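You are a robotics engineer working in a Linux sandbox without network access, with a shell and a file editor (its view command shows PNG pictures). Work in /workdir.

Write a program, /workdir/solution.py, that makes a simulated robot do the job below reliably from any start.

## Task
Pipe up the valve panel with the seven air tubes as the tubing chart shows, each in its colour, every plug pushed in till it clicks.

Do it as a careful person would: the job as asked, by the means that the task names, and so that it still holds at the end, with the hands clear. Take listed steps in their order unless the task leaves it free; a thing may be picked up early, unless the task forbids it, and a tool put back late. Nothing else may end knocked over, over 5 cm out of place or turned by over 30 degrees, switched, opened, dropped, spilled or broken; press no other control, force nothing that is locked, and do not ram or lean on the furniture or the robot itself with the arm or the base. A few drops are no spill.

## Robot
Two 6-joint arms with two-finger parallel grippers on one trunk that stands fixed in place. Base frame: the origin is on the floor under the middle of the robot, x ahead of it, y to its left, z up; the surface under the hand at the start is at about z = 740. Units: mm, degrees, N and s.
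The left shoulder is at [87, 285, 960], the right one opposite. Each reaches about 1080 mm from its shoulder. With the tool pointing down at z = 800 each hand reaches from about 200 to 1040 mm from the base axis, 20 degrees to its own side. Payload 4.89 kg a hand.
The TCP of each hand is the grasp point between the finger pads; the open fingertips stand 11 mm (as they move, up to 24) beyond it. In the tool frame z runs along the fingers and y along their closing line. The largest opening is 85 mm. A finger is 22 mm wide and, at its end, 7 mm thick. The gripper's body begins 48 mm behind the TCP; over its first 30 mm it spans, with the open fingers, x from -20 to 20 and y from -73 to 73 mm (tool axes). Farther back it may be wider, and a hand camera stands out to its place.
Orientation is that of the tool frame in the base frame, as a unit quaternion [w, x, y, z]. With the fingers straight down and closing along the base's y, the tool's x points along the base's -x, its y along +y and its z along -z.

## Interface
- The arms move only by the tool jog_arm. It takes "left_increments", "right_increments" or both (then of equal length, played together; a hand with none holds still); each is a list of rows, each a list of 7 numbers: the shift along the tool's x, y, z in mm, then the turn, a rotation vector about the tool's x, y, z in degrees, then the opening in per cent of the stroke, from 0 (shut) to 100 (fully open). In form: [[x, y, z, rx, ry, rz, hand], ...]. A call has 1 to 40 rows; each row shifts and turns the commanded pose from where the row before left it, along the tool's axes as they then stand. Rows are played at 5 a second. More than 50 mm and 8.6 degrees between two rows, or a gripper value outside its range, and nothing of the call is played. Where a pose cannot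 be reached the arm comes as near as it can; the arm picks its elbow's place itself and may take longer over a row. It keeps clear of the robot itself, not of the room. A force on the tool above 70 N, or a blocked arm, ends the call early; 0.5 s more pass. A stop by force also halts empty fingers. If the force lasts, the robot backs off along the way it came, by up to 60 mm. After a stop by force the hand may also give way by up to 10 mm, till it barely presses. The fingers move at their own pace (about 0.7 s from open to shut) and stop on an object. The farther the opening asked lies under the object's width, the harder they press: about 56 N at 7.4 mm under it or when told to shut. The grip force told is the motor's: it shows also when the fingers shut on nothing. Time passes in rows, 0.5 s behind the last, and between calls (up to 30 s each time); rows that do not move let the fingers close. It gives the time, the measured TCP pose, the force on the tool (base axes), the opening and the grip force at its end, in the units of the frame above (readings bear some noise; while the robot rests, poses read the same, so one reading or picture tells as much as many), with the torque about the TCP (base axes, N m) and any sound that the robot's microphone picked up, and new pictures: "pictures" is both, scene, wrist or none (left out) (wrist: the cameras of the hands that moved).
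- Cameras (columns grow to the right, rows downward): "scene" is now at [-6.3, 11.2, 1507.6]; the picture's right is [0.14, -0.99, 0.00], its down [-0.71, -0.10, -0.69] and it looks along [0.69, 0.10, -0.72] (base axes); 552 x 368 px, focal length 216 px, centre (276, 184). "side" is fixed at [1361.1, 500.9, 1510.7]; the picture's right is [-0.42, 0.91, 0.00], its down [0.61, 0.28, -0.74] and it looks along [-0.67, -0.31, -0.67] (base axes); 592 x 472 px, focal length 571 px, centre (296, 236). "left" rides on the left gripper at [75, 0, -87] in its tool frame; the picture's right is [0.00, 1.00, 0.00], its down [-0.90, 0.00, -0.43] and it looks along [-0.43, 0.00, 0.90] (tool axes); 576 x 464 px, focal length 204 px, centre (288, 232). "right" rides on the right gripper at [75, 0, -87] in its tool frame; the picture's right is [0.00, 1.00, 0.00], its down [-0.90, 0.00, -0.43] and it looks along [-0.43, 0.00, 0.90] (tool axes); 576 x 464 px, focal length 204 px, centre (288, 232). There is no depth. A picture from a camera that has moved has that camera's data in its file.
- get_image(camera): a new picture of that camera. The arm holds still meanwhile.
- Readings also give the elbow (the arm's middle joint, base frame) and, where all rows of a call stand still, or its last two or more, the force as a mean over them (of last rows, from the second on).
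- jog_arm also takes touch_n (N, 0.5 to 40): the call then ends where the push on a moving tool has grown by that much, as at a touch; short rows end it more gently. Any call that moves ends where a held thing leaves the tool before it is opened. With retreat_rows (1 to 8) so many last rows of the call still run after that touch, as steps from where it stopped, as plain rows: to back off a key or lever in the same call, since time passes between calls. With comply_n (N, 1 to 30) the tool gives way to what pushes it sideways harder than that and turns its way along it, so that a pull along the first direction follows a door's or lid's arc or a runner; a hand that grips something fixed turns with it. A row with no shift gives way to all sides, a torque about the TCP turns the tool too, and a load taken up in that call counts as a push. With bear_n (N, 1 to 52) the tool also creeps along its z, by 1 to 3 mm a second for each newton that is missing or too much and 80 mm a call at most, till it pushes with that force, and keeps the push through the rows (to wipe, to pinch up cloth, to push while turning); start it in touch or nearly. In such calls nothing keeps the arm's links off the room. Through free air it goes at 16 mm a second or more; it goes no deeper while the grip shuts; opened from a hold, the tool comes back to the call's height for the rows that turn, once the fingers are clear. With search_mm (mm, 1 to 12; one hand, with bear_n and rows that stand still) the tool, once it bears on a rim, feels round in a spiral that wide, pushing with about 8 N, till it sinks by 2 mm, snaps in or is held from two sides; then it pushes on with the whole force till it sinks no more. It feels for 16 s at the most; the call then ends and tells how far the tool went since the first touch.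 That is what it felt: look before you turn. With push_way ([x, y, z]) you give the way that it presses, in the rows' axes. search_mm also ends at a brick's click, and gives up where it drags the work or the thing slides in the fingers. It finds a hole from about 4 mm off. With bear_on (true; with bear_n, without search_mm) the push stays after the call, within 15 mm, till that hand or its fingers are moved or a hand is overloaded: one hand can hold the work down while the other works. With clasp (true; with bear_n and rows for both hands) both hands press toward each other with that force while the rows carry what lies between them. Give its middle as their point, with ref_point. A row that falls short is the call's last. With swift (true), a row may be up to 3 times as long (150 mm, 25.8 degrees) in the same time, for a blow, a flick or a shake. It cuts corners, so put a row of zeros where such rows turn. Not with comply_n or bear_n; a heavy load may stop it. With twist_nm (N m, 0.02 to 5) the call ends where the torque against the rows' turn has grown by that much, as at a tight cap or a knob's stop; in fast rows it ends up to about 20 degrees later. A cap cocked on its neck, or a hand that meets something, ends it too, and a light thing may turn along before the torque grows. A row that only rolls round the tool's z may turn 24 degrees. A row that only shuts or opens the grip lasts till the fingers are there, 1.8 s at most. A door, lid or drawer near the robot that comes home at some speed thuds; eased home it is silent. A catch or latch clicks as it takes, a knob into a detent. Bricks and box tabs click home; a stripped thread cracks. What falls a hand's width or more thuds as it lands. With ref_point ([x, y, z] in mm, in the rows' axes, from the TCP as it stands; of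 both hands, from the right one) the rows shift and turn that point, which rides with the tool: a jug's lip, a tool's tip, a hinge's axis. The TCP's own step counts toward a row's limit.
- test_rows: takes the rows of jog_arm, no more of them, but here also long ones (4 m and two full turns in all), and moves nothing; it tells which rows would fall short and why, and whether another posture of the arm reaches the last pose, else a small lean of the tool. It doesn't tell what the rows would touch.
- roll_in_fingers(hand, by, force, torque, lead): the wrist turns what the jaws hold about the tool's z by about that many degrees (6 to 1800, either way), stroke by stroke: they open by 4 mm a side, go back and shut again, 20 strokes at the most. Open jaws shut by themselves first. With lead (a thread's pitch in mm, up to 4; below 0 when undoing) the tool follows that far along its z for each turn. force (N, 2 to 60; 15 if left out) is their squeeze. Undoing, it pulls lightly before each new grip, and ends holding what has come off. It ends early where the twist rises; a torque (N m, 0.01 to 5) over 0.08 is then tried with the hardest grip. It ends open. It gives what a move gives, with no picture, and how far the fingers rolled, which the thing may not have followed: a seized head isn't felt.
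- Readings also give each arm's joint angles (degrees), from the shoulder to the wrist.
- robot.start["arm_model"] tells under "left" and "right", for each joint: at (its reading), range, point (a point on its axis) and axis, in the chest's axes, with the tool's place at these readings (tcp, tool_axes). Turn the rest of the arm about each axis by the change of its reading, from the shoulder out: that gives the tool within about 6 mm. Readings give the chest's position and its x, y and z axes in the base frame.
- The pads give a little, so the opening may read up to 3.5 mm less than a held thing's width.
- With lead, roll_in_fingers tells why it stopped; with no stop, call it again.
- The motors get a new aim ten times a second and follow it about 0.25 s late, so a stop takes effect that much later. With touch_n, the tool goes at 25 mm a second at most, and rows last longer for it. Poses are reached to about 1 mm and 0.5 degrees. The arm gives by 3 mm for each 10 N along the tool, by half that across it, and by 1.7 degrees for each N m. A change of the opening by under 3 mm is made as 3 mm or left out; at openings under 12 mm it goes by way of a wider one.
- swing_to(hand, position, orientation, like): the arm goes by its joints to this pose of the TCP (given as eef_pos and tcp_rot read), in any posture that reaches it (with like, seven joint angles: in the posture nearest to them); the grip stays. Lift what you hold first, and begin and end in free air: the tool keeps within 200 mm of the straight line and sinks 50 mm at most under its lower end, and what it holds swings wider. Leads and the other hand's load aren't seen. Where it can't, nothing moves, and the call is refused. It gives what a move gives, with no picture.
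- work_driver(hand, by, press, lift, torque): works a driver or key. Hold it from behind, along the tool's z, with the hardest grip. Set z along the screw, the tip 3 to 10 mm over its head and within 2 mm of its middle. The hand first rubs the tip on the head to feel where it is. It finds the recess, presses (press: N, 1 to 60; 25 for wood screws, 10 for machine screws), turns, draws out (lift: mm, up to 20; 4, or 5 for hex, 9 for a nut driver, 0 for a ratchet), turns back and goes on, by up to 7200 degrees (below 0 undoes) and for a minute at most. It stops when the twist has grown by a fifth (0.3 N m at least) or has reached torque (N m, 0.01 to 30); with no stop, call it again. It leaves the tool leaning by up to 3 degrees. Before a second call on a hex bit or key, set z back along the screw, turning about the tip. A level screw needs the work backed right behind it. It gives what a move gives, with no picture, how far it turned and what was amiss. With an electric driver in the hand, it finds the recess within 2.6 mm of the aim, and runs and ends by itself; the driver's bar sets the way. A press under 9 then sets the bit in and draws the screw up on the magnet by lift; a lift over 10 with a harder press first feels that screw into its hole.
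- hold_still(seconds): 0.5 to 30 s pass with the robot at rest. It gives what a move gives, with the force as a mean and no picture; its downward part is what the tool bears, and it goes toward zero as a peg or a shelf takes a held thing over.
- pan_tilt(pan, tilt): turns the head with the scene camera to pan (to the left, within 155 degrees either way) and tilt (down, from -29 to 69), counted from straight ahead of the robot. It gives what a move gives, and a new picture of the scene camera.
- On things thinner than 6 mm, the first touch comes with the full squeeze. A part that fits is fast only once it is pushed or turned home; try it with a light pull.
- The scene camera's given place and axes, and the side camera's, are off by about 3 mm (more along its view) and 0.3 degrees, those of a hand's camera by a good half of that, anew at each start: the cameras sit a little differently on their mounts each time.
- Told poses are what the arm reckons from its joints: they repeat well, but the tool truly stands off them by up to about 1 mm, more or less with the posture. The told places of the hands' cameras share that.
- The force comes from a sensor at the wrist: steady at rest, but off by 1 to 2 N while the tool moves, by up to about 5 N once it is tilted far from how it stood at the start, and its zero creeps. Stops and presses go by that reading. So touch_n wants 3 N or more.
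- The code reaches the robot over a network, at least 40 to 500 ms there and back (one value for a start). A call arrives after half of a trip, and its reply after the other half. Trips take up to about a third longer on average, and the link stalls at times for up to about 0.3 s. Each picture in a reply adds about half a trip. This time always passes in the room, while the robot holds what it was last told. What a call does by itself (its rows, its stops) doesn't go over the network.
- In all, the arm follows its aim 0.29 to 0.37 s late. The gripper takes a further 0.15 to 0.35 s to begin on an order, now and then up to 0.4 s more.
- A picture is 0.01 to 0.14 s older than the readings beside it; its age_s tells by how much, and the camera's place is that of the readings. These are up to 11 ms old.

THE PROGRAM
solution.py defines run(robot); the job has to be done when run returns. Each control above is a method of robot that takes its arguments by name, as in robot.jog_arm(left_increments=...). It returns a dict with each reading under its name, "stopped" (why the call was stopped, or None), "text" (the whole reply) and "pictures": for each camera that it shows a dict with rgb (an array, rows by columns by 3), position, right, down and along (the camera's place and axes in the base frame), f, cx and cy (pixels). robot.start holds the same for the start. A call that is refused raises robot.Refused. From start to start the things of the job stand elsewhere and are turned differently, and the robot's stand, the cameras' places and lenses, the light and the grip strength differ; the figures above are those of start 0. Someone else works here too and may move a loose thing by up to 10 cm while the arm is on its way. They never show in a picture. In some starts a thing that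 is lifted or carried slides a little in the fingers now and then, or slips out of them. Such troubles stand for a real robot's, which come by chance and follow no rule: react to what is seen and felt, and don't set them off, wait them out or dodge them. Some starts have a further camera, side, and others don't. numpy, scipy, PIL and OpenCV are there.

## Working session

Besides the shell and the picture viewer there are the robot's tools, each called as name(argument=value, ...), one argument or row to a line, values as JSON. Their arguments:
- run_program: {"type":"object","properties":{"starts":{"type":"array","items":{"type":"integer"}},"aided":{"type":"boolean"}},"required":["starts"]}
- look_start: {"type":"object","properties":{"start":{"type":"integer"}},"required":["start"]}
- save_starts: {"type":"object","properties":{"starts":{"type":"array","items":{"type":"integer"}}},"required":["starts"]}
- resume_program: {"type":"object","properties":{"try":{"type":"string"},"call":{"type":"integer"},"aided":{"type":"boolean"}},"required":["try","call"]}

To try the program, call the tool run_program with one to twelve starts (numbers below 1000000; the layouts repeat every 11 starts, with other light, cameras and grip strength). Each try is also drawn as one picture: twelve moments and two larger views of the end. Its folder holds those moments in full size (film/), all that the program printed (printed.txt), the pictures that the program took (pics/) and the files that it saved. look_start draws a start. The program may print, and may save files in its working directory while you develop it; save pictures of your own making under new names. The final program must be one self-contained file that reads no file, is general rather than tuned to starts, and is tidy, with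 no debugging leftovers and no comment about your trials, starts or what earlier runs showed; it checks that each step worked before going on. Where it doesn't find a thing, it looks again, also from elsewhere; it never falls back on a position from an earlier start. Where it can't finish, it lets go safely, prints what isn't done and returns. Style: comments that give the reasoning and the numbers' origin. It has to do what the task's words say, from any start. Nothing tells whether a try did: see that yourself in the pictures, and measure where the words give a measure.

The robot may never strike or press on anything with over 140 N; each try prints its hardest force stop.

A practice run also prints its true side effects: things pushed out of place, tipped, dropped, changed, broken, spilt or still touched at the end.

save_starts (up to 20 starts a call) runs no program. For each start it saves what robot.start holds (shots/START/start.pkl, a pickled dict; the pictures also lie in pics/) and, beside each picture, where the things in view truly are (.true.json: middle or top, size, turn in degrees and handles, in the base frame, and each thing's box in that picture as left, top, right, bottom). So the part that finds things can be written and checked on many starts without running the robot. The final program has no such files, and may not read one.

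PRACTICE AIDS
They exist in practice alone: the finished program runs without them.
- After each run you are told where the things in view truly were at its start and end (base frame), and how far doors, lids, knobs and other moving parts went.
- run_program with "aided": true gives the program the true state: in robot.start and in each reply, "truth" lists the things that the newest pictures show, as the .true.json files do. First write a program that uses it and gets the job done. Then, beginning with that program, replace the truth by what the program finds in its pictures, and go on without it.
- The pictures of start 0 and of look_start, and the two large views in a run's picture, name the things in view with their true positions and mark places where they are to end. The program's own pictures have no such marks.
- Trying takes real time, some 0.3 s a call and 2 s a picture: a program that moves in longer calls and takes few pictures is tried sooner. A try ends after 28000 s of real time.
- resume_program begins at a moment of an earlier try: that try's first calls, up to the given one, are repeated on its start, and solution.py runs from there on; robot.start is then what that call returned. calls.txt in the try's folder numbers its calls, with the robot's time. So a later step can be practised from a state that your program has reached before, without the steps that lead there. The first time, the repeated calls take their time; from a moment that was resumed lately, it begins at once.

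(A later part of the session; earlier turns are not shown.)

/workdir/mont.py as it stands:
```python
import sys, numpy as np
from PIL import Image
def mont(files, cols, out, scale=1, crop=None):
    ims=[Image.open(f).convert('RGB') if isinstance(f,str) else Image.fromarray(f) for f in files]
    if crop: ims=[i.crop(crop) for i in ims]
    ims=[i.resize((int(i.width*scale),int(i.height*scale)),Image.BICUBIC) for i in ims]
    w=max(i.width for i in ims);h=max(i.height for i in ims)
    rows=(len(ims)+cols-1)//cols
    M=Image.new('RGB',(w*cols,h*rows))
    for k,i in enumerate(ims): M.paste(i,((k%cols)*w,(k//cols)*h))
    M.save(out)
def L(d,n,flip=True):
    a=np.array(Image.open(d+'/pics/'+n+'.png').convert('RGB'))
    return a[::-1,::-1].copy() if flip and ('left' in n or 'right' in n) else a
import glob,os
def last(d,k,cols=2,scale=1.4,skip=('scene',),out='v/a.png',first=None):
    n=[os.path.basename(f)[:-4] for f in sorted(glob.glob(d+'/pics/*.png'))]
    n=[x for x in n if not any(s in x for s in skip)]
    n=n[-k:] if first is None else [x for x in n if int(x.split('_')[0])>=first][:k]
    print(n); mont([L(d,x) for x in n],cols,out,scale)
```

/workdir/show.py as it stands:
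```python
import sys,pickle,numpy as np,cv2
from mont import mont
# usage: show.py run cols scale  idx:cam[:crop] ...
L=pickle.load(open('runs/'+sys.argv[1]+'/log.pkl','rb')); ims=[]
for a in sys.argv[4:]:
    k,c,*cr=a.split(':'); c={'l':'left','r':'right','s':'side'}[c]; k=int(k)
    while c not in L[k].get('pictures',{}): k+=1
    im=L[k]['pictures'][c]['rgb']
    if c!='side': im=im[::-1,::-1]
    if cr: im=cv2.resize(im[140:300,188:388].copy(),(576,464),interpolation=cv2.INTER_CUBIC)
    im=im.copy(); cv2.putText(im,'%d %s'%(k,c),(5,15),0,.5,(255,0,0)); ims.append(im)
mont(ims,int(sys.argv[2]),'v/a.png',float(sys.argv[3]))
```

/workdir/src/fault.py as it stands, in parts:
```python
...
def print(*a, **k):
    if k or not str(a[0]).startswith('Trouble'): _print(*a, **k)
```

```bash
cd /workdir && cat seg.py trk.py sumry.py && python seg.py 025_start22 170 222
```

```text
import sys,pickle,re
d='runs/'+sys.argv[1]; L=pickle.load(open(d+'/log.pkl','rb')); a,b=int(sys.argv[2]),int(sys.argv[3]); k=0
for l in open(d+'/debug.txt'):
    if l[0]=='#': k=int(l.split()[0][1:])
    if a<=k<=b and ('lying' not in l or len(sys.argv)>4):
        x=''
        if l[0]=='#':
            h={'L':'left','R':'right'}[l.split()[3]]
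            x=' J'+str([round(j) for j in L[k][h+'_joint angles']]).replace(' ','')+' '.join(str(v)[:110] for q,v in L[k].items() if 'out of reach' in q and h in q)
        l=re.sub(r' +',' ',l.rstrip()); l=re.sub(r'F \[[^]]*\]',lambda m:'F%.0f'%sum(float(t)**2 for t in m[0][3:-1].split(','))**.5,l); l=re.sub(r'(\d)\.\d(?=[] ])',r'\1',l)
        print(l[:150]+x)
import sys,pickle,numpy as np
d='runs/'+sys.argv[1]; L=pickle.load(open(d+'/log.pkl','rb')); col=sys.argv[2]; prev=None
for k in range(int(sys.argv[3]),int(sys.argv[4])+1):
    T=[(t['name'].split()[-1][0],)+tuple(int(x) for x in t['centre']) for t in L[k].get('truth',[]) if t['name'].startswith(col) and not(798<=t['centre'][2]<=802 and t['centre'][0]>735) and not (t['centre'][0]>770 and 'air' in t['name'] and t['centre'][2]<890)]
    if T and T!=prev: print(k,T)
    prev=T or prev
import sys,re
for d in sys.argv[1:]:
    print('#########',d); out=''
    for l in open(d+'/debug.txt'):
        w=l.split()
        if not w: continue
        if w[0].startswith('#'): n=w[0]; continue
        if w[0]=='=====': out+='\n== '+' '.join(re.findall("'([^']*)'",l))+' '+n+' '
        elif w[0]=='hanging': out+='\n  '+n+' H%s ax%s '%(w[1],re.findall(r'\[[^]]*\]',l)[1].replace('  ',' '))
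        elif w[0]=='truth' and out.rstrip().endswith(']'): out+='T%s d%s '%(l.split('tilt')[1].split()[0],re.findall(r'\[[^]]*\]',l)[1].replace('  ',' '))
        elif w[0]=='inhand' and len(re.findall(r'\[[^]]*\]',l))>1: out+='in%s t%s '%(re.findall(r'\[[^]]*\]',l)[0].replace('  ',' '),l.split('tilt')[1].split()[0])
        elif w[0]=='collar': out+='\n  '+n+' '+w[1][0]+' c'+(re.findall(r'\[[^]]*\]',l)+['None'])[0].replace('  ',' ')+' '
        elif w[0]=='probe': out+='%s(%s)%.0f/%.0f '%(w[1][0],w[2],float(w[4]),float(w[6]))
        elif w[0]=='push': out+='%s%s:%.0f%s '%(w[1][0].upper(),w[2],float(w[4]),'!' if 'snap' in l else '')
        elif w[0] in ('TROUBLE','FAULT'): out+='\n  '+n+' '+l.strip()[:90]+' '
    print(out)
#170 504 take_tube:780 L [ 635 45 1105] err [-0 -0 -0. ] az -60 ln 35 F1 gap 12.8 J[13,12,0,96,133,66,-41]
#170 504 take_tube:780 R [632 -10 856] err [-0 -0 0] az 60 ln 75 F1 gap 12.8 J[9,54,0,111,233,41,-18]
#172 507 let_go:752 R [632 -10 856] err [-0 -0 0] az 60 ln 75 F1 gap 50.0 J[9,54,0,111,233,41,-18]
#173 508 let_go:753 R [600 -66 866] err [-0 -0 0] az 60 ln 75 F1 gap 50.0 J[2,51,0,121,235,35,-22]
#174 513 sight_hanging:718 R [659 -50 937] err [ 0 0 -0] az 112 ln 25 F1 gap 85.2 J[12,32,0,82,109,66,-101]
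 FAULT left of 1 row -1 0 sight_hanging
#176 519 sight_hanging:718 R [635 -54 938] err [0. 0 0] az 86 ln 24 F1 gap 85.2 J[13,25,0,96,128,66,-72]
 TROUBLE the plug slipped from the left hand
#178 522 recover:947 L [ 635 45 1105] err [-0 -0 0] az -60 ln 35 F1 gap 40.0 J[13,12,0,96,133,66,-41]
#179 524 recover:947 R [635 -54 987] err [ 0. 0 -0] az 86 ln 24 F1 gap 40.5 J[13,21,0,93,122,66,-72]
#180 528 choose:660 L [687 387 985] err [-0 0 -0] az 0 ln 5 F1 gap 40.0 J[-10,18,0,94,117,89,-10]
#180 528 choose:660 R [ 689 -193 987] err [0 0. 0. ] az 0 ln 5 F0 gap 40.5 J[8,23,0,87,115,91,8]
#181 532 pick:680 L [666 527 985] err [-1. 0 -0] az -30 ln -0 F1 gap 40.0 J[-23,18,0,92,110,90,-52]
#182 535 pick:685 R [622 -40 843] err [ 0 0 -0] az -14 ln 0 F1 gap 21.2 J[23,35,0,90,125,90,36]
 truth [615.0, -39.0, 747] tilt 90 truth-est [-0 0 -0]
#183 537 pick:696 R [621 -40 782] err [-0 0 0] az -13 ln 0 F1 gap 21.2 J[23,40,0,92,132,90,36]
#184 540 pick:697 R [621 -40 763] err [-0 0 3] az -13 ln 0 F2 gap 21 stopped in row 8 (right hand): TOUCH; the commanded pose now lies on the row's li J[23,42,0,92,134,90,36]
#185 542 pick:698 R [621 -40 764] err [0. 0 0] az -13 ln 0 F1 gap 12.8 J[23,42,0,92,134,90,36]
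#186 547 pick:707 R [ 788 -80 1147] err [ 1 -1 -1] az -13 ln -0 F0 gap 12.8 J[15,57,0,3,59,90,28]
#187 551 take_tube:764 R [ 606 -19 1156. ] err [ 0 -1. 0] az 60 ln 0 F1 gap 12.8 J[25,24,0,58,83,90,-36]
#188 556 sight_hanging:718 L [659 90 935] err [ 0. -0 -0] az -112 ln 24 F1 gap 85.2 J[9,30,0,85,109,66,-104]
#189 558 sight_hanging:718 L [634 94 936. ] err [-0 -0 0] az -86 ln 25 F1 gap 85.2 J[9,23,0,99,128,66,-76]
#190 561 sight_hanging:718 L [611 87 935] err [ 0 -0 -0] az -60 ln 25 F1 gap 85.2 J[12,18,0,109,144,72,-45]
 hanging 0 [620 45 868] [-45 4 -34] discord 0.21 least 0.81 drift 0.12
 truth [615.0, 46.0, 865] tilt 50 truth-est [0 0. 0]
#192 564 take_hanging:739 L [608 79 885] err [ 0 0 -0] az -60 ln -2 F1 gap 45.2 J[21,29,0,92,119,92,-39]
#193 566 take_hanging:740 L [628. 44 886] err [0 0. 0] az -60 ln -2 F1 gap 45.2 J[23,33,0,85,116,92,-37]
#194 568 take_hanging:741 L [627 44 886] err [-0. 0. 0] az -60 ln -2 F1 gap 0.0 J[23,33,0,85,116,92,-37]
#195 570 let_go:752 L [627 44 886] err [-0. 0. 0] az -60 ln -2 F2 gap 50.5 J[23,33,0,85,116,92,-37]
#196 572 let_go:753 L [595 100 895] err [ 0 -0 -0] az -60 ln -2 F1 gap 50.5 J[19,26,0,96,119,92,-40]
 TROUBLE the fingers missed the hanging plug
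#198 575 recover:947 L [595. 220 986] err [-0 0 0] az -60 ln -2 F1 gap 40.5 J[8,14,0,98,110,92,-52]
#199 576 take_tube:764 R [ 606 -19 1155] err [ 1. -0 -0] az 60 ln 0 F1 gap 12.8 J[25,24,0,58,82,90,-36]
#200 579 sight_hanging:718 L [659 91 935] err [ 0 0. -0] az -112 ln 24 F1 gap 85.2 J[9,30,0,85,109,66,-104]
#201 582 sight_hanging:718 L [635 95. 936] err [0 0 0] az -86 ln 25 F1 gap 85.2 J[9,23,0,99,128,66,-76]
#202 584 sight_hanging:718 L [611 87 936] err [ 0 -0 0] az -60 ln 25 F1 gap 85.2 J[12,18,0,109,144,72,-45]
 hanging 0.89 [638 8. 856] [-19 40 -35] discord 0.02 least 0.79 drift 0.0
 truth [635.0, 13.0, 854] tilt 50 truth-est [-1 0. 1]
#204 588 take_hanging:739 L [619 49 892. ] err [-4. 16 18] az -60 ln -4 F1 gap 45.2 J[23,32,0,85,114,93,-37]row 6 (row 6: the arm would meet the other arm; short by 3.0 mm and 2.0 degrees)
#205 589 take_hanging:739 L [619 49 892. ] err [-4. 16 18] az -60 ln -4 F1 gap 45.2 J[23,32,0,85,114,93,-37]row 1 (row 1: the arm would meet the other arm; short by 6.0 mm and 3.0 degrees)
 TROUBLE a hand fell 25 mm short of its aim
#207 592 recover:947 L [619. 169 986] err [-0 -0 0] az -60 ln -4 F1 gap 40.0 J[13,20,0,89,106,93,-47]
#208 593 take_tube:764 R [ 605 -18 1155] err [ 0 0. -0. ] az 60 ln 0 F0 gap 12.8 J[25,24,0,58,83,90,-35]
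#209 597 sight_hanging:718 L [659 90 935] err [-0 -0 -0] az -112 ln 24 F1 gap 85.2 J[9,30,0,85,109,66,-104]
#210 599 sight_hanging:718 L [635 94 936] err [ 0 -0 0] az -86 ln 25 F1 gap 85.2 J[9,23,0,99,128,66,-76]
#211 602 sight_hanging:718 L [611 88. 935] err [-0. 0 -0. ] az -60 ln 25 F1 gap 85.2 J[12,18,0,109,144,72,-45]
 hanging 0.87 [638. 5 855] [-18 38. -38] discord 0.16 least 0.76 drift 0.12
#213 606 sight_hanging:718 L [658 56. 920] err [-0. -0 -0] az -112 ln 25 F1 gap 85.2 J[12,32,0,84,111,66,-101]
#214 609 sight_hanging:718 L [633 60 921. ] err [-0 0 0] az -86 ln 25 F1 gap 85.2 J[12,25,0,98,131,66,-72]
#215 611 sight_hanging:718 L [610 52 920] err [ 0 -0 -0] az -60 ln 25 F2 gap 85.2 J[16,22,0,108,148,73,-42]
 hanging 0.93 [637 6 856] [-17 37 -39] discord 0.04 least 0.83 drift 0.0
 truth [634.0, 11.0, 854] tilt 49 truth-est [-1 0 2]
#217 615 take_hanging:739 L [618. 38 888] err [-3 5 14. ] az -60 ln -0 F1 gap 45.2 J[23,32,0,88,119,90,-37]row 6 (row 6: the arm would meet the other arm; short by 7.0 mm and 5.0 degrees)
#218 616 take_hanging:739 L [617 38 888] err [-3 5 14] az -60 ln -0 F2 gap 45.2 J[23,31,0,88,119,90,-37]row 1 (row 1: the arm would meet the other arm; short by 4.0 mm and 3.0 degrees)
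 TROUBLE a hand fell 16 mm short of its aim
#220 619 recover:947 L [617 158 985] err [-0 0 -0] az -60 ln -0 F1 gap 40.5 J[13,18,0,92,110,90,-47]
#221 622 lay_down:916 L [653 320 985] err [ 0 -0 -0] az -45 ln 9 F1 gap 40.5 J[-7,13,0,101,120,82,-51]
#221 622 lay_down:916 R [ 654 39 1128. ] err [ 0 -0 0] az 60 ln 19 F0 gap 12.8 J[24,24,0,68,109,78,-35]
#222 628 lay_down:918 R [ 654 -249 815] err [ 0 0 -0] az 90 ln 10 F1 gap 12.8 J[-1,30,0,104,134,80,-90]
```

```bash
cd /workdir && python seg.py 025_start29 66 110; python seg.py 025_start27 300 325
```

```text
#66 188 holes:833 L [857 -36 845] err [-0 0 -0] az -60 ln 42 F2 gap 12.7 J[14,58,0,66,156,62,-37]
#67 196 holes:835 L [860 -39 819] err [0. 0. 0.] az -60 ln 42 F2 gap 12 stopped in row 2 (left hand): it sank and bears again, or is held from two sid J[14,60,0,65,159,62,-37]
 probe left 6 depth 19 sunk 9.3
#68 198 holes:833 L [852 -26 846] err [ 0 -0 0] az -60 ln 42 F1 gap 12.7 J[13,56,0,68,156,61,-38]
#69 209 holes:835 L [853 -30 824] err [0. 0. 0.] az -60 ln 42 F2 gap 12 stopped in row 2 (left hand): it sank and bears again, or is held from two sid J[14,58,0,68,159,62,-38]
 probe left -6 depth 14 sunk 4.4
#70 210 holes:833 R [ 781 -124. 850] err [-0. -0 0] az 10 ln 35 F3 gap 12.7 J[13,41,0,96,172,92,2]
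#71 214 holes:835 R [ 780. -124. 836] err [0. 0. 0.] az 10 ln 34 F3 gap 12 stopped in row 2 (right hand): it sank and bears again, or is held from two J[13,43,0,96,173,91,2]
 probe right 0 depth 6.48 sunk 7.5
 TROUBLE the plug does not go into TEAL SHUT
#73 215 recover:934 L [854 -30 832] err [ 0 -0 0] az -60 ln 42 F2 gap 12.7 J[14,58,0,68,158,61,-38]
#73 215 recover:934 R [ 780 -124 845] err [ 0 -0 1] az 10 ln 34 F2 gap 12.7 J[13,42,0,96,172,92,2]
#74 217 recover:934 L [853 -30 840] err [ 0 -0 0] az -60 ln 42 F2 gap 12.7 J[14,57,0,67,156,61,-38]
#74 217 recover:934 R [ 780 -124 853. ] err [ 0 -0 0] az 10 ln 34 F2 gap 12.7 J[13,41,0,96,171,92,2]
#75 218 recover:934 L [853 -30 848] err [ 0. -0 -0] az -60 ln 42 F2 gap 12.7 J[14,57,0,67,156,61,-38]
#75 218 recover:934 R [ 780 -124 860] err [ 0 -0 -0] az 10 ln 34 F3 gap 12.7 J[13,40,0,95,170,92,2]
#76 219 recover:934 L [854. -30 856. ] err [ 0 0. -0] az -60 ln 42 F2 gap 12.7 J[14,56,0,67,155,61,-38]
#77 223 recover:936 L [739 27 914. ] err [-0 -0 0] az -60 ln 42 F2 gap 12.7 J[11,37,0,94,162,60,-40]
#77 223 recover:936 R [664 -64 917] err [-0 -0 -0] az 10 ln 35 F3 gap 12.7 J[22,28,0,107,169,97,9]
#78 227 take_tube:780 L [634 33 860] err [-0 0 -0] az -60 ln 42 F2 gap 12.7 J[12,33,0,113,178,60,-39]
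#78 227 take_tube:780 R [ 635 -20 1104] err [-0 -0. 0] az 60 ln 35 F3 gap 12.7 J[16,13,0,94,133,66,-39]
#80 229 let_go:752 L [634 33 860] err [-0 0 -0] az -60 ln 42 F1 gap 49.9 J[12,33,0,113,178,60,-39]
#81 230 let_go:753 L [602. 89 870] err [-0 0 0] az -60 ln 42 F1 gap 49.9 J[7,27,0,122,178,58,-44]
#82 233 sight_hanging:718 L [659 76 936] err [ 0 -0. -0] az -112 ln 25 F1 gap 85.3 J[10,30,0,84,109,66,-103]
#83 235 sight_hanging:718 L [635 81. 937] err [-0 0 0] az -86 ln 25 F1 gap 85.3 J[10,23,0,98,128,66,-74]
#84 237 sight_hanging:718 L [611 72 937] err [-0 -0 0] az -60 ln 24 F2 gap 85.3 J[14,19,0,108,144,72,-44]
 hanging 0.82 [641 23 851] [ 10 -37 -41] discord 1.65 least 0.72 drift 0.18
 truth [641.0, 22.0, 850] tilt 44 truth-est [-2 3 3]
#86 240 take_hanging:739 L [614 74 858] err [-0 -0 -0] az -60 ln 84 F3 gap 45.2 J[0,60,0,113,252,31,-10]
#87 243 take_hanging:740 L [623 43 866] err [-10 4. 7] az -60 ln 84 F3 gap 45 stopped in row 4 (left hand): the arm was blocked (forearm on something  J[4,59,0,110,249,35,-8]
 TROUBLE stopped in row 4 (left hand): the arm was blocked (forearm on something outside); the commanded pose is now the measured one
#89 245 recover:947 L [623 164 986] err [0. 0 0. ] az -60 ln 84 F3 gap 40.0 J[-11,39,0,122,234,20,-17]
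#90 248 take_tube:780 L [ 638 146 1021] err [-0 0 -0] az -60 ln 35 F1 gap 40.0 J[2,11,0,109,140,61,-52]
#90 248 take_tube:780 R [ 635 -20 1104] err [-0 -0 0] az 60 ln 35 F4 gap 12.7 J[15,13,0,94,133,66,-39]
#92 251 sight_hanging:718 L [659 76 936] err [-0 -0. -0] az -112 ln 25 F1 gap 84.8 J[10,30,0,84,109,66,-103]
#93 253 sight_hanging:718 L [635 80 937. ] err [ 0. -0 0] az -86 ln 25 F1 gap 84.8 J[10,23,0,98,128,66,-74]
#94 255 sight_hanging:718 L [612 73 936] err [ 0 0 -0] az -60 ln 25 F2 gap 84.8 J[14,19,0,108,145,72,-44]
 hanging 0.77 [645 19 849] [ 9 -38 -41] discord 0.21 least 0.64 drift 0.28
 truth [645.0, 18.0, 848] tilt 44 truth-est [-1 3 3]
#96 259 take_hanging:739 L [618. 70 857] err [-0 -0 0] az -60 ln 84 F3 gap 44.7 J[1,60,0,112,251,31,-10]
#97 261 take_hanging:740 L [621 50 863] err [-17 14 6] az -60 ln 84 F3 gap 44 stopped in row 4 (left hand): the arm was blocked (forearm on something  J[4,60,0,111,250,34,-8]
 TROUBLE stopped in row 4 (left hand): the arm was blocked (forearm on something outside); the commanded pose is now the measured one
#99 263 recover:947 L [620 170 986] err [-0 0. -0] az -60 ln 84 F2 gap 40.0 J[-12,40,0,123,234,19,-17]
#100 267 lay_down:916 L [654 266 987] err [0 0 0] az -45 ln 10 F1 gap 40.0 J[-1,14,0,100,121,83,-46]
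#100 267 lay_down:916 R [ 651 -12 1127] err [-0 0 -0] az 60 ln 19 F2 gap 12.7 J[20,20,0,75,110,77,-39]
#101 273 lay_down:918 R [ 652. -302 815. ] err [-1. -0 -1] az 90 ln 10 F1 gap 12.7 J[-6,29,0,106,133,80,-96]
#102 275 lay_down:919 R [ 652 -302 786] err [-0 0 8] az 90 ln 10 F2 gap 12 stopped in row 8 (right hand): TOUCH; the commanded pose now lies on the ro J[-6,32,0,107,138,80,-96]
#103 277 lay_down:921 R [ 652 -302 786] err [0. 0. 0.] az 90 ln 10 F1 gap 40.3 J[-6,32,0,107,138,80,-96]
#104 279 lay_down:922 R [ 652 -302 1033] err [ 0 -0 0] az 90 ln 10 F1 gap 40.3 J[-6,14,0,90,103,80,-96]
#105 284 choose:660 L [689. 286 987. ] err [0 0 0] az 0 ln 5 F1 gap 40.0 J[0,20,0,91,116,90,0]
#105 284 choose:660 R [ 688 -293 987] err [ 0 -0 -0] az -0 ln 4 F1 gap 40.3 J[-1,19,0,92,116,90,-1]
#106 286 pick:680 L [669. 426 987. ] err [0 0 0] az -30 ln -0 F0 gap 40.0 J[-13,17,0,93,110,90,-43]
#107 291 pick:685 R [ 664 -397 844] err [ 0 -0 -0] az 86 ln -0 F1 gap 21.3 J[-11,27,0,104,130,90,-97]
 truth [664.0, -405.0, 746] tilt 90 truth-est [-0 0. -1]
#108 293 pick:696 R [ 664 -398. 783. ] err [0 0. 0] az 86 ln 0 F1 gap 21.3 J[-11,33,0,106,138,90,-96]
#109 295 pick:697 R [ 665 -397 764. ] err [0 0 3] az 86 ln -0 F1 gap 21 stopped in row 8 (right hand): TOUCH; the commanded pose now lies on the row's J[-11,35,0,106,141,90,-96]
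#110 297 pick:698 R [ 665 -397 764] err [0. 0. 0] az 86 ln -0 F1 gap 12.7 J[-11,35,0,106,141,90,-96]
#300 925 take_hanging:739 L [662. -4 875] err [-0 0 -0. ] az -60 ln 32 F2 gap 45.2 J[18,34,0,100,159,69,-38]
#301 927 take_hanging:740 L [681 -40 874] err [-0 -0 -0] az -60 ln 32 F2 gap 45.2 J[20,38,0,94,157,70,-35]
 FAULT right of 1 row -1 0 take_hanging
#303 932 take_hanging:741 L [682 -40. 875] err [ 0. -0 0] az -60 ln 32 F2 gap 0.0 J[20,38,0,94,157,70,-35]
#304 934 let_go:752 L [682 -40. 875] err [ 0. -0. 0] az -60 ln 32 F2 gap 49.6 J[20,38,0,94,157,70,-35]
#305 936 let_go:753 L [649 16 884] err [-0 -0 -0] az -60 ln 32 F2 gap 49.6 J[16,31,0,104,160,68,-39]
 TROUBLE the plug slipped from the right hand
#307 939 recover:947 L [649 16 986] err [ 0 0 -0. ] az -60 ln 32 F2 gap 40.4 J[16,22,0,99,146,68,-39]
#308 940 recover:947 R [ 652 -98 1156] err [-0 0 -0] az 60 ln 0 F2 gap 40.0 J[17,24,0,59,83,90,-43]
#309 944 choose:660 L [737 187 986. ] err [ 0. 0 -0] az -0 ln 5 F1 gap 40.4 J[8,29,0,77,111,90,8]
#309 944 choose:660 R [ 737 -393. 988] err [-0 -0 0] az -0 ln 5 F2 gap 40.0 J[-10,24,0,85,114,89,-9]
#310 947 choose:660 L [737 37 986] err [-0. 0 -0] az -20 ln 0 F1 gap 40.4 J[20,41,0,57,98,90,0]
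#310 947 choose:660 R [ 737 -242 987] err [-0 -0 -0] az 20 ln 0 F1 gap 40.0 J[4,29,0,76,105,90,-16]
#311 951 choose:660 L [837 326 986. ] err [-0 0 -0] az -30 ln -0 F1 gap 40.4 J[-3,42,0,55,97,90,-33]
#311 951 choose:660 R [ 837 -522 988] err [0 0 0] az 30 ln -0 F2 gap 40.0 J[-17,42,0,55,96,90,-47]
#312 953 pick:680 L [718 326 986] err [0 0 0] az -30 ln 0 F1 gap 40.4 J[-4,25,0,83,108,90,-33]
#313 958 pick:685 R [ 785 -212 852] err [ 0 0 -0] az 88 ln -0 F1 gap 20.8 J[6,43,0,73,117,90,-82]
#314 962 pick:685 R [ 942 -312. 967] err [-30 18 114] az 157 ln -0 F1 gap 20.8 J[-2,71,0,2,74,90,-158]row 13 (row 13: joint 3 at its end (1 is at the shoulder); short by 5.0 mm and 1.0 degrees)
#315 964 pick:685 R [ 971 -330 851] err [-1 -0. -0] az 170 ln -0 F2 gap 20.8 J[-3,79,0,2,82,90,-172]
#317 980 pick:685 R [ 961. -317 852] err [ 0 0 -0] az -162 ln -0 F1 gap 20.8 J[-2,72,0,17,89,90,160]
#318 982 pick:696 R [ 959 -321 833] err [ 2 6 42] az -161 ln 0 F70 gap 22.8 J[-3,71,0,23,94,88,158]
#319 983 pick:697 R [ 959 -321 833] err [ 3. 6 64] az -161 ln -0 F8 gap 21 stopped in row 2 (right hand): the force on the tool passed its limit at 74 J[-3,72,0,21,92,87,158]
 TROUBLE stopped in row 2 (right hand): the force on the tool passed its limit at 74 N (the readings are from after the stop); the commanded pose is n
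#321 985 recover:947 L [718. 326 986] err [ 0. -0 0] az -30 ln 0 F1 gap 40.4 J[-4,25,0,83,107,90,-34]
#322 987 recover:947 R [ 958 -321 937] err [ -1. 0 -50] az -161 ln -1 F1 gap 40.0 J[-2,74,0,2,77,90,159]row 4 (row 4: joint 3 at its end (1 is at the shoulder); short by 8.0 mm and 0.0 degrees)
#323 988 recover:947 R [ 957 -321 945] err [ -2 0 -42] az -161 ln -1 F1 gap 40.0 J[-2,74,0,1,76,90,159]row 1 (row 1: joint 3 at its end (1 is at the shoulder); short by 17.0 mm and 1.0 degrees)
 TROUBLE a hand fell 43 mm short of its aim
#325 990 recover:947 L [718 326 986] err [ 0 -0 -0] az -30 ln -0 F1 gap 40.4 J[-4,25,0,83,107,90,-34]
```

```bash
cd /workdir && cat mkx.sh src/x2.py src/x_common.py; python seg.py 025_start27 309 318 all | grep -v '^#' | cut -c1-170; cat t28.py | head -60
```

```text
#!/bin/bash
cd /workdir
cat src/a_head.py src/b_geom.py src/x_common.py src/$1 > solution.py; sed -i '1,12{/^"""Pipe/,/^"""$/d}' solution.py; python -m py_compile solution.py
def run(robot):
    o = robot.start; h = 'right'; R = axes_of(o, h); tr(o, h); print(o['text'][-600:])
    o = robot.jog_arm(right_increments=[[0] * 7] * 6, bear_n=2, comply_n=2, push_way=list(R.T @ -Z)); tr(o, h); print(o['right_tcp_rot'], o.get('right_mean force')); print(o['text'][:300])
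    o = robot.hold_still(seconds=1); tr(o, h)
    o = robot.jog_arm(right_increments=[[0] * 7] * 4, bear_n=2, comply_n=2, push_way=list(R.T @ -Z)); tr(o, h); print(o['right_tcp_rot'], o.get('right_mean force'))
    o = robot.jog_arm(right_increments=[[0] * 6 + [26]]); tr(o, h); print(o['right_tcp_rot'])
    o = robot.hold_still(seconds=1); tr(o, h)
    h = 'left'; R = axes_of(o, h); tr(o, h)
    o = robot.jog_arm(left_increments=[[0] * 7] * 9, bear_n=52, comply_n=2, push_way=list(R.T @ -Z)); tr(o, h); print(o['left_tcp_rot'])
    o = robot.jog_arm(left_increments=[[0] * 7] * 10, bear_n=2, comply_n=2, push_way=list(R.T @ -Z)); tr(o, h); print(o['left_tcp_rot'], o.get('left_mean force'))
    o = robot.jog_arm(left_increments=[[0] * 6 + [26]]); tr(o, h); print(o['left_tcp_rot'])
    o = robot.hold_still(seconds=1); tr(o, h)

def tr(o, h):
    p = np.array(o[h + '_eef_pos']); T = [t for t in o.get('truth', []) if 'plug' in t['name'] and np.linalg.norm(t['centre'] - p) < 50]
    T = min(T, key=lambda t: np.linalg.norm(t['centre'] - p + [0, 0, 22])) if T else None
    print('%.1f' % o['time'], p, 'F', o[h + '_contact_force'], 'T', o[h + '_ft_torque'], o[h + '_finger_gap'], T and (T['centre'], T['tilt']), o.get('heard') or '', o['stopped'] or '')
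def axes_of(o, h):
    w, x, y, z = o[h + '_tcp_rot']; return Rotation.from_quat([x, y, z, w]).as_matrix()
 lying black 0.74 [ 786 -209 745] -90.12 1 0 0.14 doubt 0 drawback 4.28
 lying black 0.61 [ 782 -194 753] -83.71 0 0.73 0.28 doubt 0.69 drawback 5.64
 lying black 0.75 [ 785 -133 755] 90.35 1 1 0 doubt 0.56 drawback 4.94
 lying black 0.74 [ 789 -140 747] 89.08 1 1 0.14 doubt 0.57 drawback 5.13
 lying black 0.72 [ 789 -124 747] 90.23 1 1 0 doubt 0.59 drawback 4.99
 lying black 0.67 [ 789. -208 747] -90.29 1 0.97 0.07 doubt 0.64 drawback 4.84
 lying black 0.67 [788 -77 747] 83.24 0.97 0.79 0.29 doubt 0.67 drawback 5.3
 lying black 0.67 [ 785 -215 755] -90 1 0.91 0.12 doubt 0.65 drawback 4.88
 lying black 0.64 [788 -66 747] 90 1 1 0.09 doubt 0.63 drawback 5.01
 lying black 0.62 [785. -71 755] 89.24 1 1 0.09 doubt 0.65 drawback 5.03
 lying black 0.61 [ 785 -153 755] 92.59 1 0.99 0.21 doubt 0 drawback 5.58
 lying black 0.61 [ 785 -125 755] 90.35 1 1 0.11 doubt 0 drawback 5.19
 lying black 0.61 [ 785 -212 755] -92.45 1 0.84 0.11 doubt 0 drawback 4.73
 lying black 0 [ 973. -330 755] -10.41 1 0.22 0 doubt 0 drawback 1.15
 lying black 0.58 [ 952 -322 755] -35.77 0.98 0.91 0.07 doubt 0.52 drawback 3.01
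 lying black 0.49 [ 960 -317 755] 17.99 0.82 0.77 0.22 doubt 0.64 drawback 3.93
 lying black 0 [ 956 -328 755] 19.48 1 0.53 0 doubt 0 drawback 1.45
 lying black 0.59 [ 967 -320 755] -130.64 0 0.51 0.01 doubt 0.49 drawback 2.44
 lying black 0.55 [ 934 -329 755] -9.77 1 0.98 0.08 doubt 0.48 drawback 3.17
from t14 import *
import collections
R=collections.defaultdict(str)
for c in pickle.load(open('v/lying.pkl','rb')):
    v=View(c['pic'],c['mount']); panel=Panel(*c['panel']); col=c['col']
    T=[np.array(t['centre']) for t in c['T'] if t['name'].startswith(col)]
    P=find_lying(v,col,panel,420 if c['kind']=='choose' else 220)
    if col!='black':
        if c['kind']=='pick' and not P: print('none',c['d'],c['k'])
        continue
    R[c['d'][-2:]]+=' | %s%s '%(c['kind'][0],c['h'][0])+' '.join('%.1f%s'%(dr,'' if min([np.linalg.norm((t-ce-7*ax)[:2]) for t in T] or [99])<5 else 'F') for dr,ce,ax in P[:4])
for k,v in R.items(): print(k,v[:200])
```

```bash
cd /workdir && cat > t29.py <<'E'
import re,glob,numpy as np
rows=[]
for d in sorted(glob.glob('runs/02[345]_start*')):
    ax=None
    for l in open(d+'/debug.txt'):
        if l.strip().startswith('hanging'):
            ax=np.array(re.findall(r'\[([^]]*)\]',l)[1].split(),float)/57.3
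        m=re.match(r'#(\d+) \S+ take_hanging:\d+ ([LR]) .* az (\S+) ln (\S+)',l)
        if m and ax is not None:
            a=np.radians(float(m[3])); al=ax@[np.cos(a),np.sin(a),0]; sd=ax@[-np.sin(a),np.cos(a),0]
            rows.append((d[5:],int(m[1]),np.degrees(np.arctan2(al,-ax[2])),np.degrees(np.arcsin(sd)),float(m[4]))); ax=None
R=np.array([r[2:] for r in rows]); print(len(R))
for k,n in enumerate(['along','side','lean']): print(n,np.percentile(R[:,k],[0,1,5,25,50,75,95,99,100]).round(1))
for r in rows:
    if abs(r[2])>17 or abs(r[3])>17: print(r[0],r[1],np.round(r[2:],0))
E
python t29.py
```

```text
Traceback (most recent call last):
  File "/workdir/t29.py", line 5, in <module>
    for l in open(d+'/debug.txt'):
             ~~~~^^^^^^^^^^^^^^^^
FileNotFoundError: [Errno 2] No such file or directory: 'runs/023_start3/debug.txt'
```

```bash
cd /workdir && sed -i "s#runs/02\[345\]_start\*#runs/02[45]_start*#" t29.py && python t29.py; python - <<'E'
import re,glob,numpy as np
# doubts of the plug actually chosen (truth line follows)
rows=[]
for d in sorted(glob.glob('runs/02[45]_start*')):
    c=[]
    for l in open(d+'/debug.txt'):
        s=l.strip()
        if s.startswith('#'): c=[]
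        if s.startswith('lying'):
            p=np.array(re.findall(r'\[([^]]*)\]',l)[0].split(),float); w=s.split()
            c.append((p,w[1],float(w[2]),float(w[-3]),float(w[-1])))
        if s.startswith('truth') and c:
            t=np.array(re.findall(r'\[([^]]*)\]',l)[0].split(','),float)
            b=min(c,key=lambda x:np.linalg.norm(x[0]-t)); rows.append(b[1:]); c=[]
for col in ('blue','yellow','black'):
    R=np.array([r[1:] for r in rows if r[0]==col]); print(col,len(R))
    for k,n in enumerate(['match','doubt','drawback']): print('  ',n,np.percentile(R[:,k],[0,5,50,95,100]).round(2))
E
```

```text
299
along [-52.  -47.3 -43.    0.8   3.9   9.2  12.   40.1  52. ]
side [-40.5 -18.2  -5.9  -3.    1.    3.6   8.7  25.9  38. ]
lean [-4.4 -0.4  5.6 36.2 41.2 44.2 51.5 82.  84.9]
025_start22 135 [ 39. -18.  74.]
025_start22 192 [-38. -40.  -3.]
025_start22 204 [-52.   3.  -4.]
025_start22 217 [-46.   3.  -0.]
025_start22 242 [-42. -10.  -2.]
025_start22 255 [-48.   6.   4.]
025_start22 268 [-47.   5.   3.]
025_start22 281 [-47.   7.   3.]
025_start22 306 [-43.   2.   4.]
025_start22 319 [-46.   4.   3.]
025_start22 347 [-44.  13.   4.]
025_start22 360 [-43.  12.   5.]
025_start22 373 [-47.  13.   4.]
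025_start22 386 [-48.  13.   4.]
025_start22 411 [-43.  13.   5.]
025_start22 424 [-47.  15.   6.]
025_start22 437 [-45.  14.   6.]
025_start22 450 [-44.  14.   5.]
025_start22 475 [-47.  16.   7.]
025_start22 488 [-46.  16.   7.]
025_start23 312 [-22.  35.  13.]
025_start23 334 [-22.  35.  13.]
025_start23 389 [-7. 26. 28.]
025_start23 400 [31.  4. 64.]
025_start23 414 [26.  7. 59.]
025_start29 57 [ 40. -21.  82.]
025_start29 86 [42. -9. 84.]
025_start29 96 [ 43. -11.  84.]
025_start29 361 [ 29. -32.  64.]
025_start29 372 [35. 16. 70.]
025_start29 477 [-1. 38. 34.]
025_start29 498 [52. -8. 85.]
blue 42
   match [0.73 0.87 0.96 0.97 0.97]
   doubt [0.   0.   0.02 0.08 0.5 ]
   drawback [0.03 0.03 0.06 0.17 2.04]
yellow 48
   match [0.62 0.7  0.95 0.97 0.98]
   doubt [0.   0.   0.03 0.32 0.55]
   drawback [0.02 0.03 0.06 0.51 0.82]
black 23
   match [0.5  0.63 0.92 0.96 0.97]
   doubt [0.   0.   0.04 0.45 0.52]
   drawback [0.04 0.05 0.16 0.77 0.91]
```

```bash
cd /workdir && python - <<'E'
import re,glob,pickle,numpy as np
for d in sorted(glob.glob('runs/024_start*')):
    L=pickle.load(open(d+'/log.pkl','rb'))
    cal=[l for l in open(d+'/debug.txt') if l.strip().startswith('calib')]
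    x=np.array(re.findall(r'\[([^]]*)\]',cal[1])[1].split(),float)
    a=np.radians(x[3]); R=np.array([[np.cos(a),np.sin(a)],[-np.sin(a),np.cos(a)]])
    P={}
    for o in L[:8]:
        for t in o.get('truth',[]):
            if 'plug' in t['name']: P[tuple(np.round(R@(np.array(t['centre'][:2])-x[:2])/8).astype(int)*8)]=t['name'][:3]
    Q=np.array(list(P)); print(d[-2:],x[:4].round(0),len(Q),'x',Q[:,0].min(),Q[:,0].max(),'y',Q[:,1].min(),Q[:,1].max(), [(int(q[0]),int(q[1])) for q in Q if q[0]>-90][:8])
E
python show.py 025_start27 3 1 315:r 316:r 317:r
```

```text
11 [788. 148. 798.  -0.] 12 x -144 8 y -520 416 [(-72, 320), (-64, -16), (0, 392), (-56, -336), (-64, 88), (-64, -192), (8, 224)]
12 [737.  -4. 797.   0.] 11 x -176 -16 y -456 368 [(-64, 304), (-64, -24), (-88, 360), (-16, -456)]
13 [737. -52. 796.   0.] 10 x -152 -56 y -464 416 [(-64, 360), (-64, 24), (-72, -128), (-56, -464), (-80, 416), (-80, 88), (-72, -352)]
14 [789. 146. 799.  -0.] 10 x -184 -48 y -504 392 [(-48, 336), (-88, 8), (-56, -504)]
15 [736.  -3. 798.   0.] 10 x -152 -48 y -440 360 [(-48, 336), (-72, 8), (-64, -112), (-80, -440), (-88, -48)]
16 [837. -52. 798.   0.] 10 x -136 -48 y -488 376 [(-80, 240), (-80, 376), (-72, 40), (-48, 296), (-56, -488)]
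17 [838.  97. 798.  -0.] 10 x -160 -56 y -488 400 [(-56, 336), (-64, 0), (-56, -488), (-80, -96)]
18 [788.  46. 798.   0.] 10 x -160 -64 y -448 368 [(-64, -48), (-88, 368)]
19 [788.  47. 798.  -0.] 10 x -152 -56 y -512 400 [(-80, -112), (-56, 320), (-72, -16), (-56, -512)]
20 [839.  96. 799.  -0.] 10 x -160 -24 y -464 384 [(-88, 384), (-64, 48), (-24, 264), (-80, -464), (-64, -128)]
21 [839. 146. 799.  -0.] 10 x -160 -56 y -472 392 [(-88, 56), (-56, 280), (-72, -56)]
```

View /workdir/v/a.png

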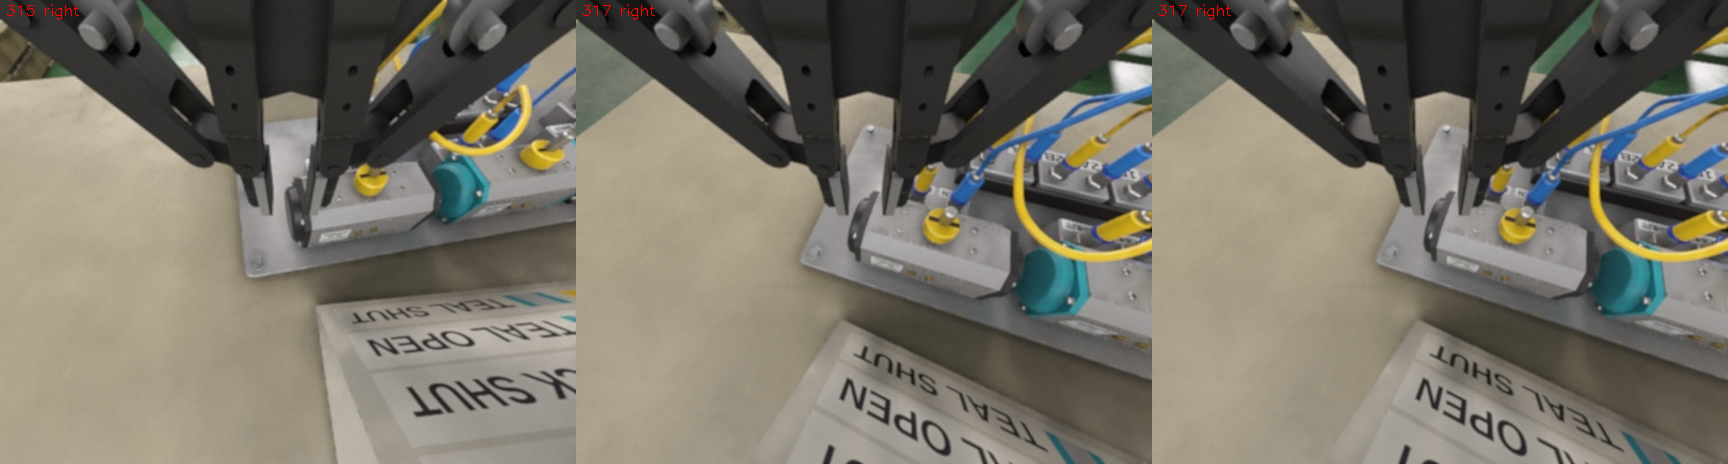

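```bash
cd /workdir && python - <<'E'
import glob,pickle,collections
C=collections.Counter()
for f in sorted(glob.glob('runs/0*/log.pkl')):
    try: L=pickle.load(open(f,'rb'))
    except Exception as e: continue
    for o in L:
        if isinstance(o,dict) and o.get('heard'): C[str(o['heard'])[:70]]+=1
import re
D=collections.Counter()
for k,v in C.items(): D[re.sub(r'[\d.]+','N',k)]+=v
for k,v in D.most_common(20): print(v,k)
E
```

```text
374 snap
8 thud
7 thud, thud
6 pop
2 thud, thud, thud, thud
1 thud, thud, thud
```

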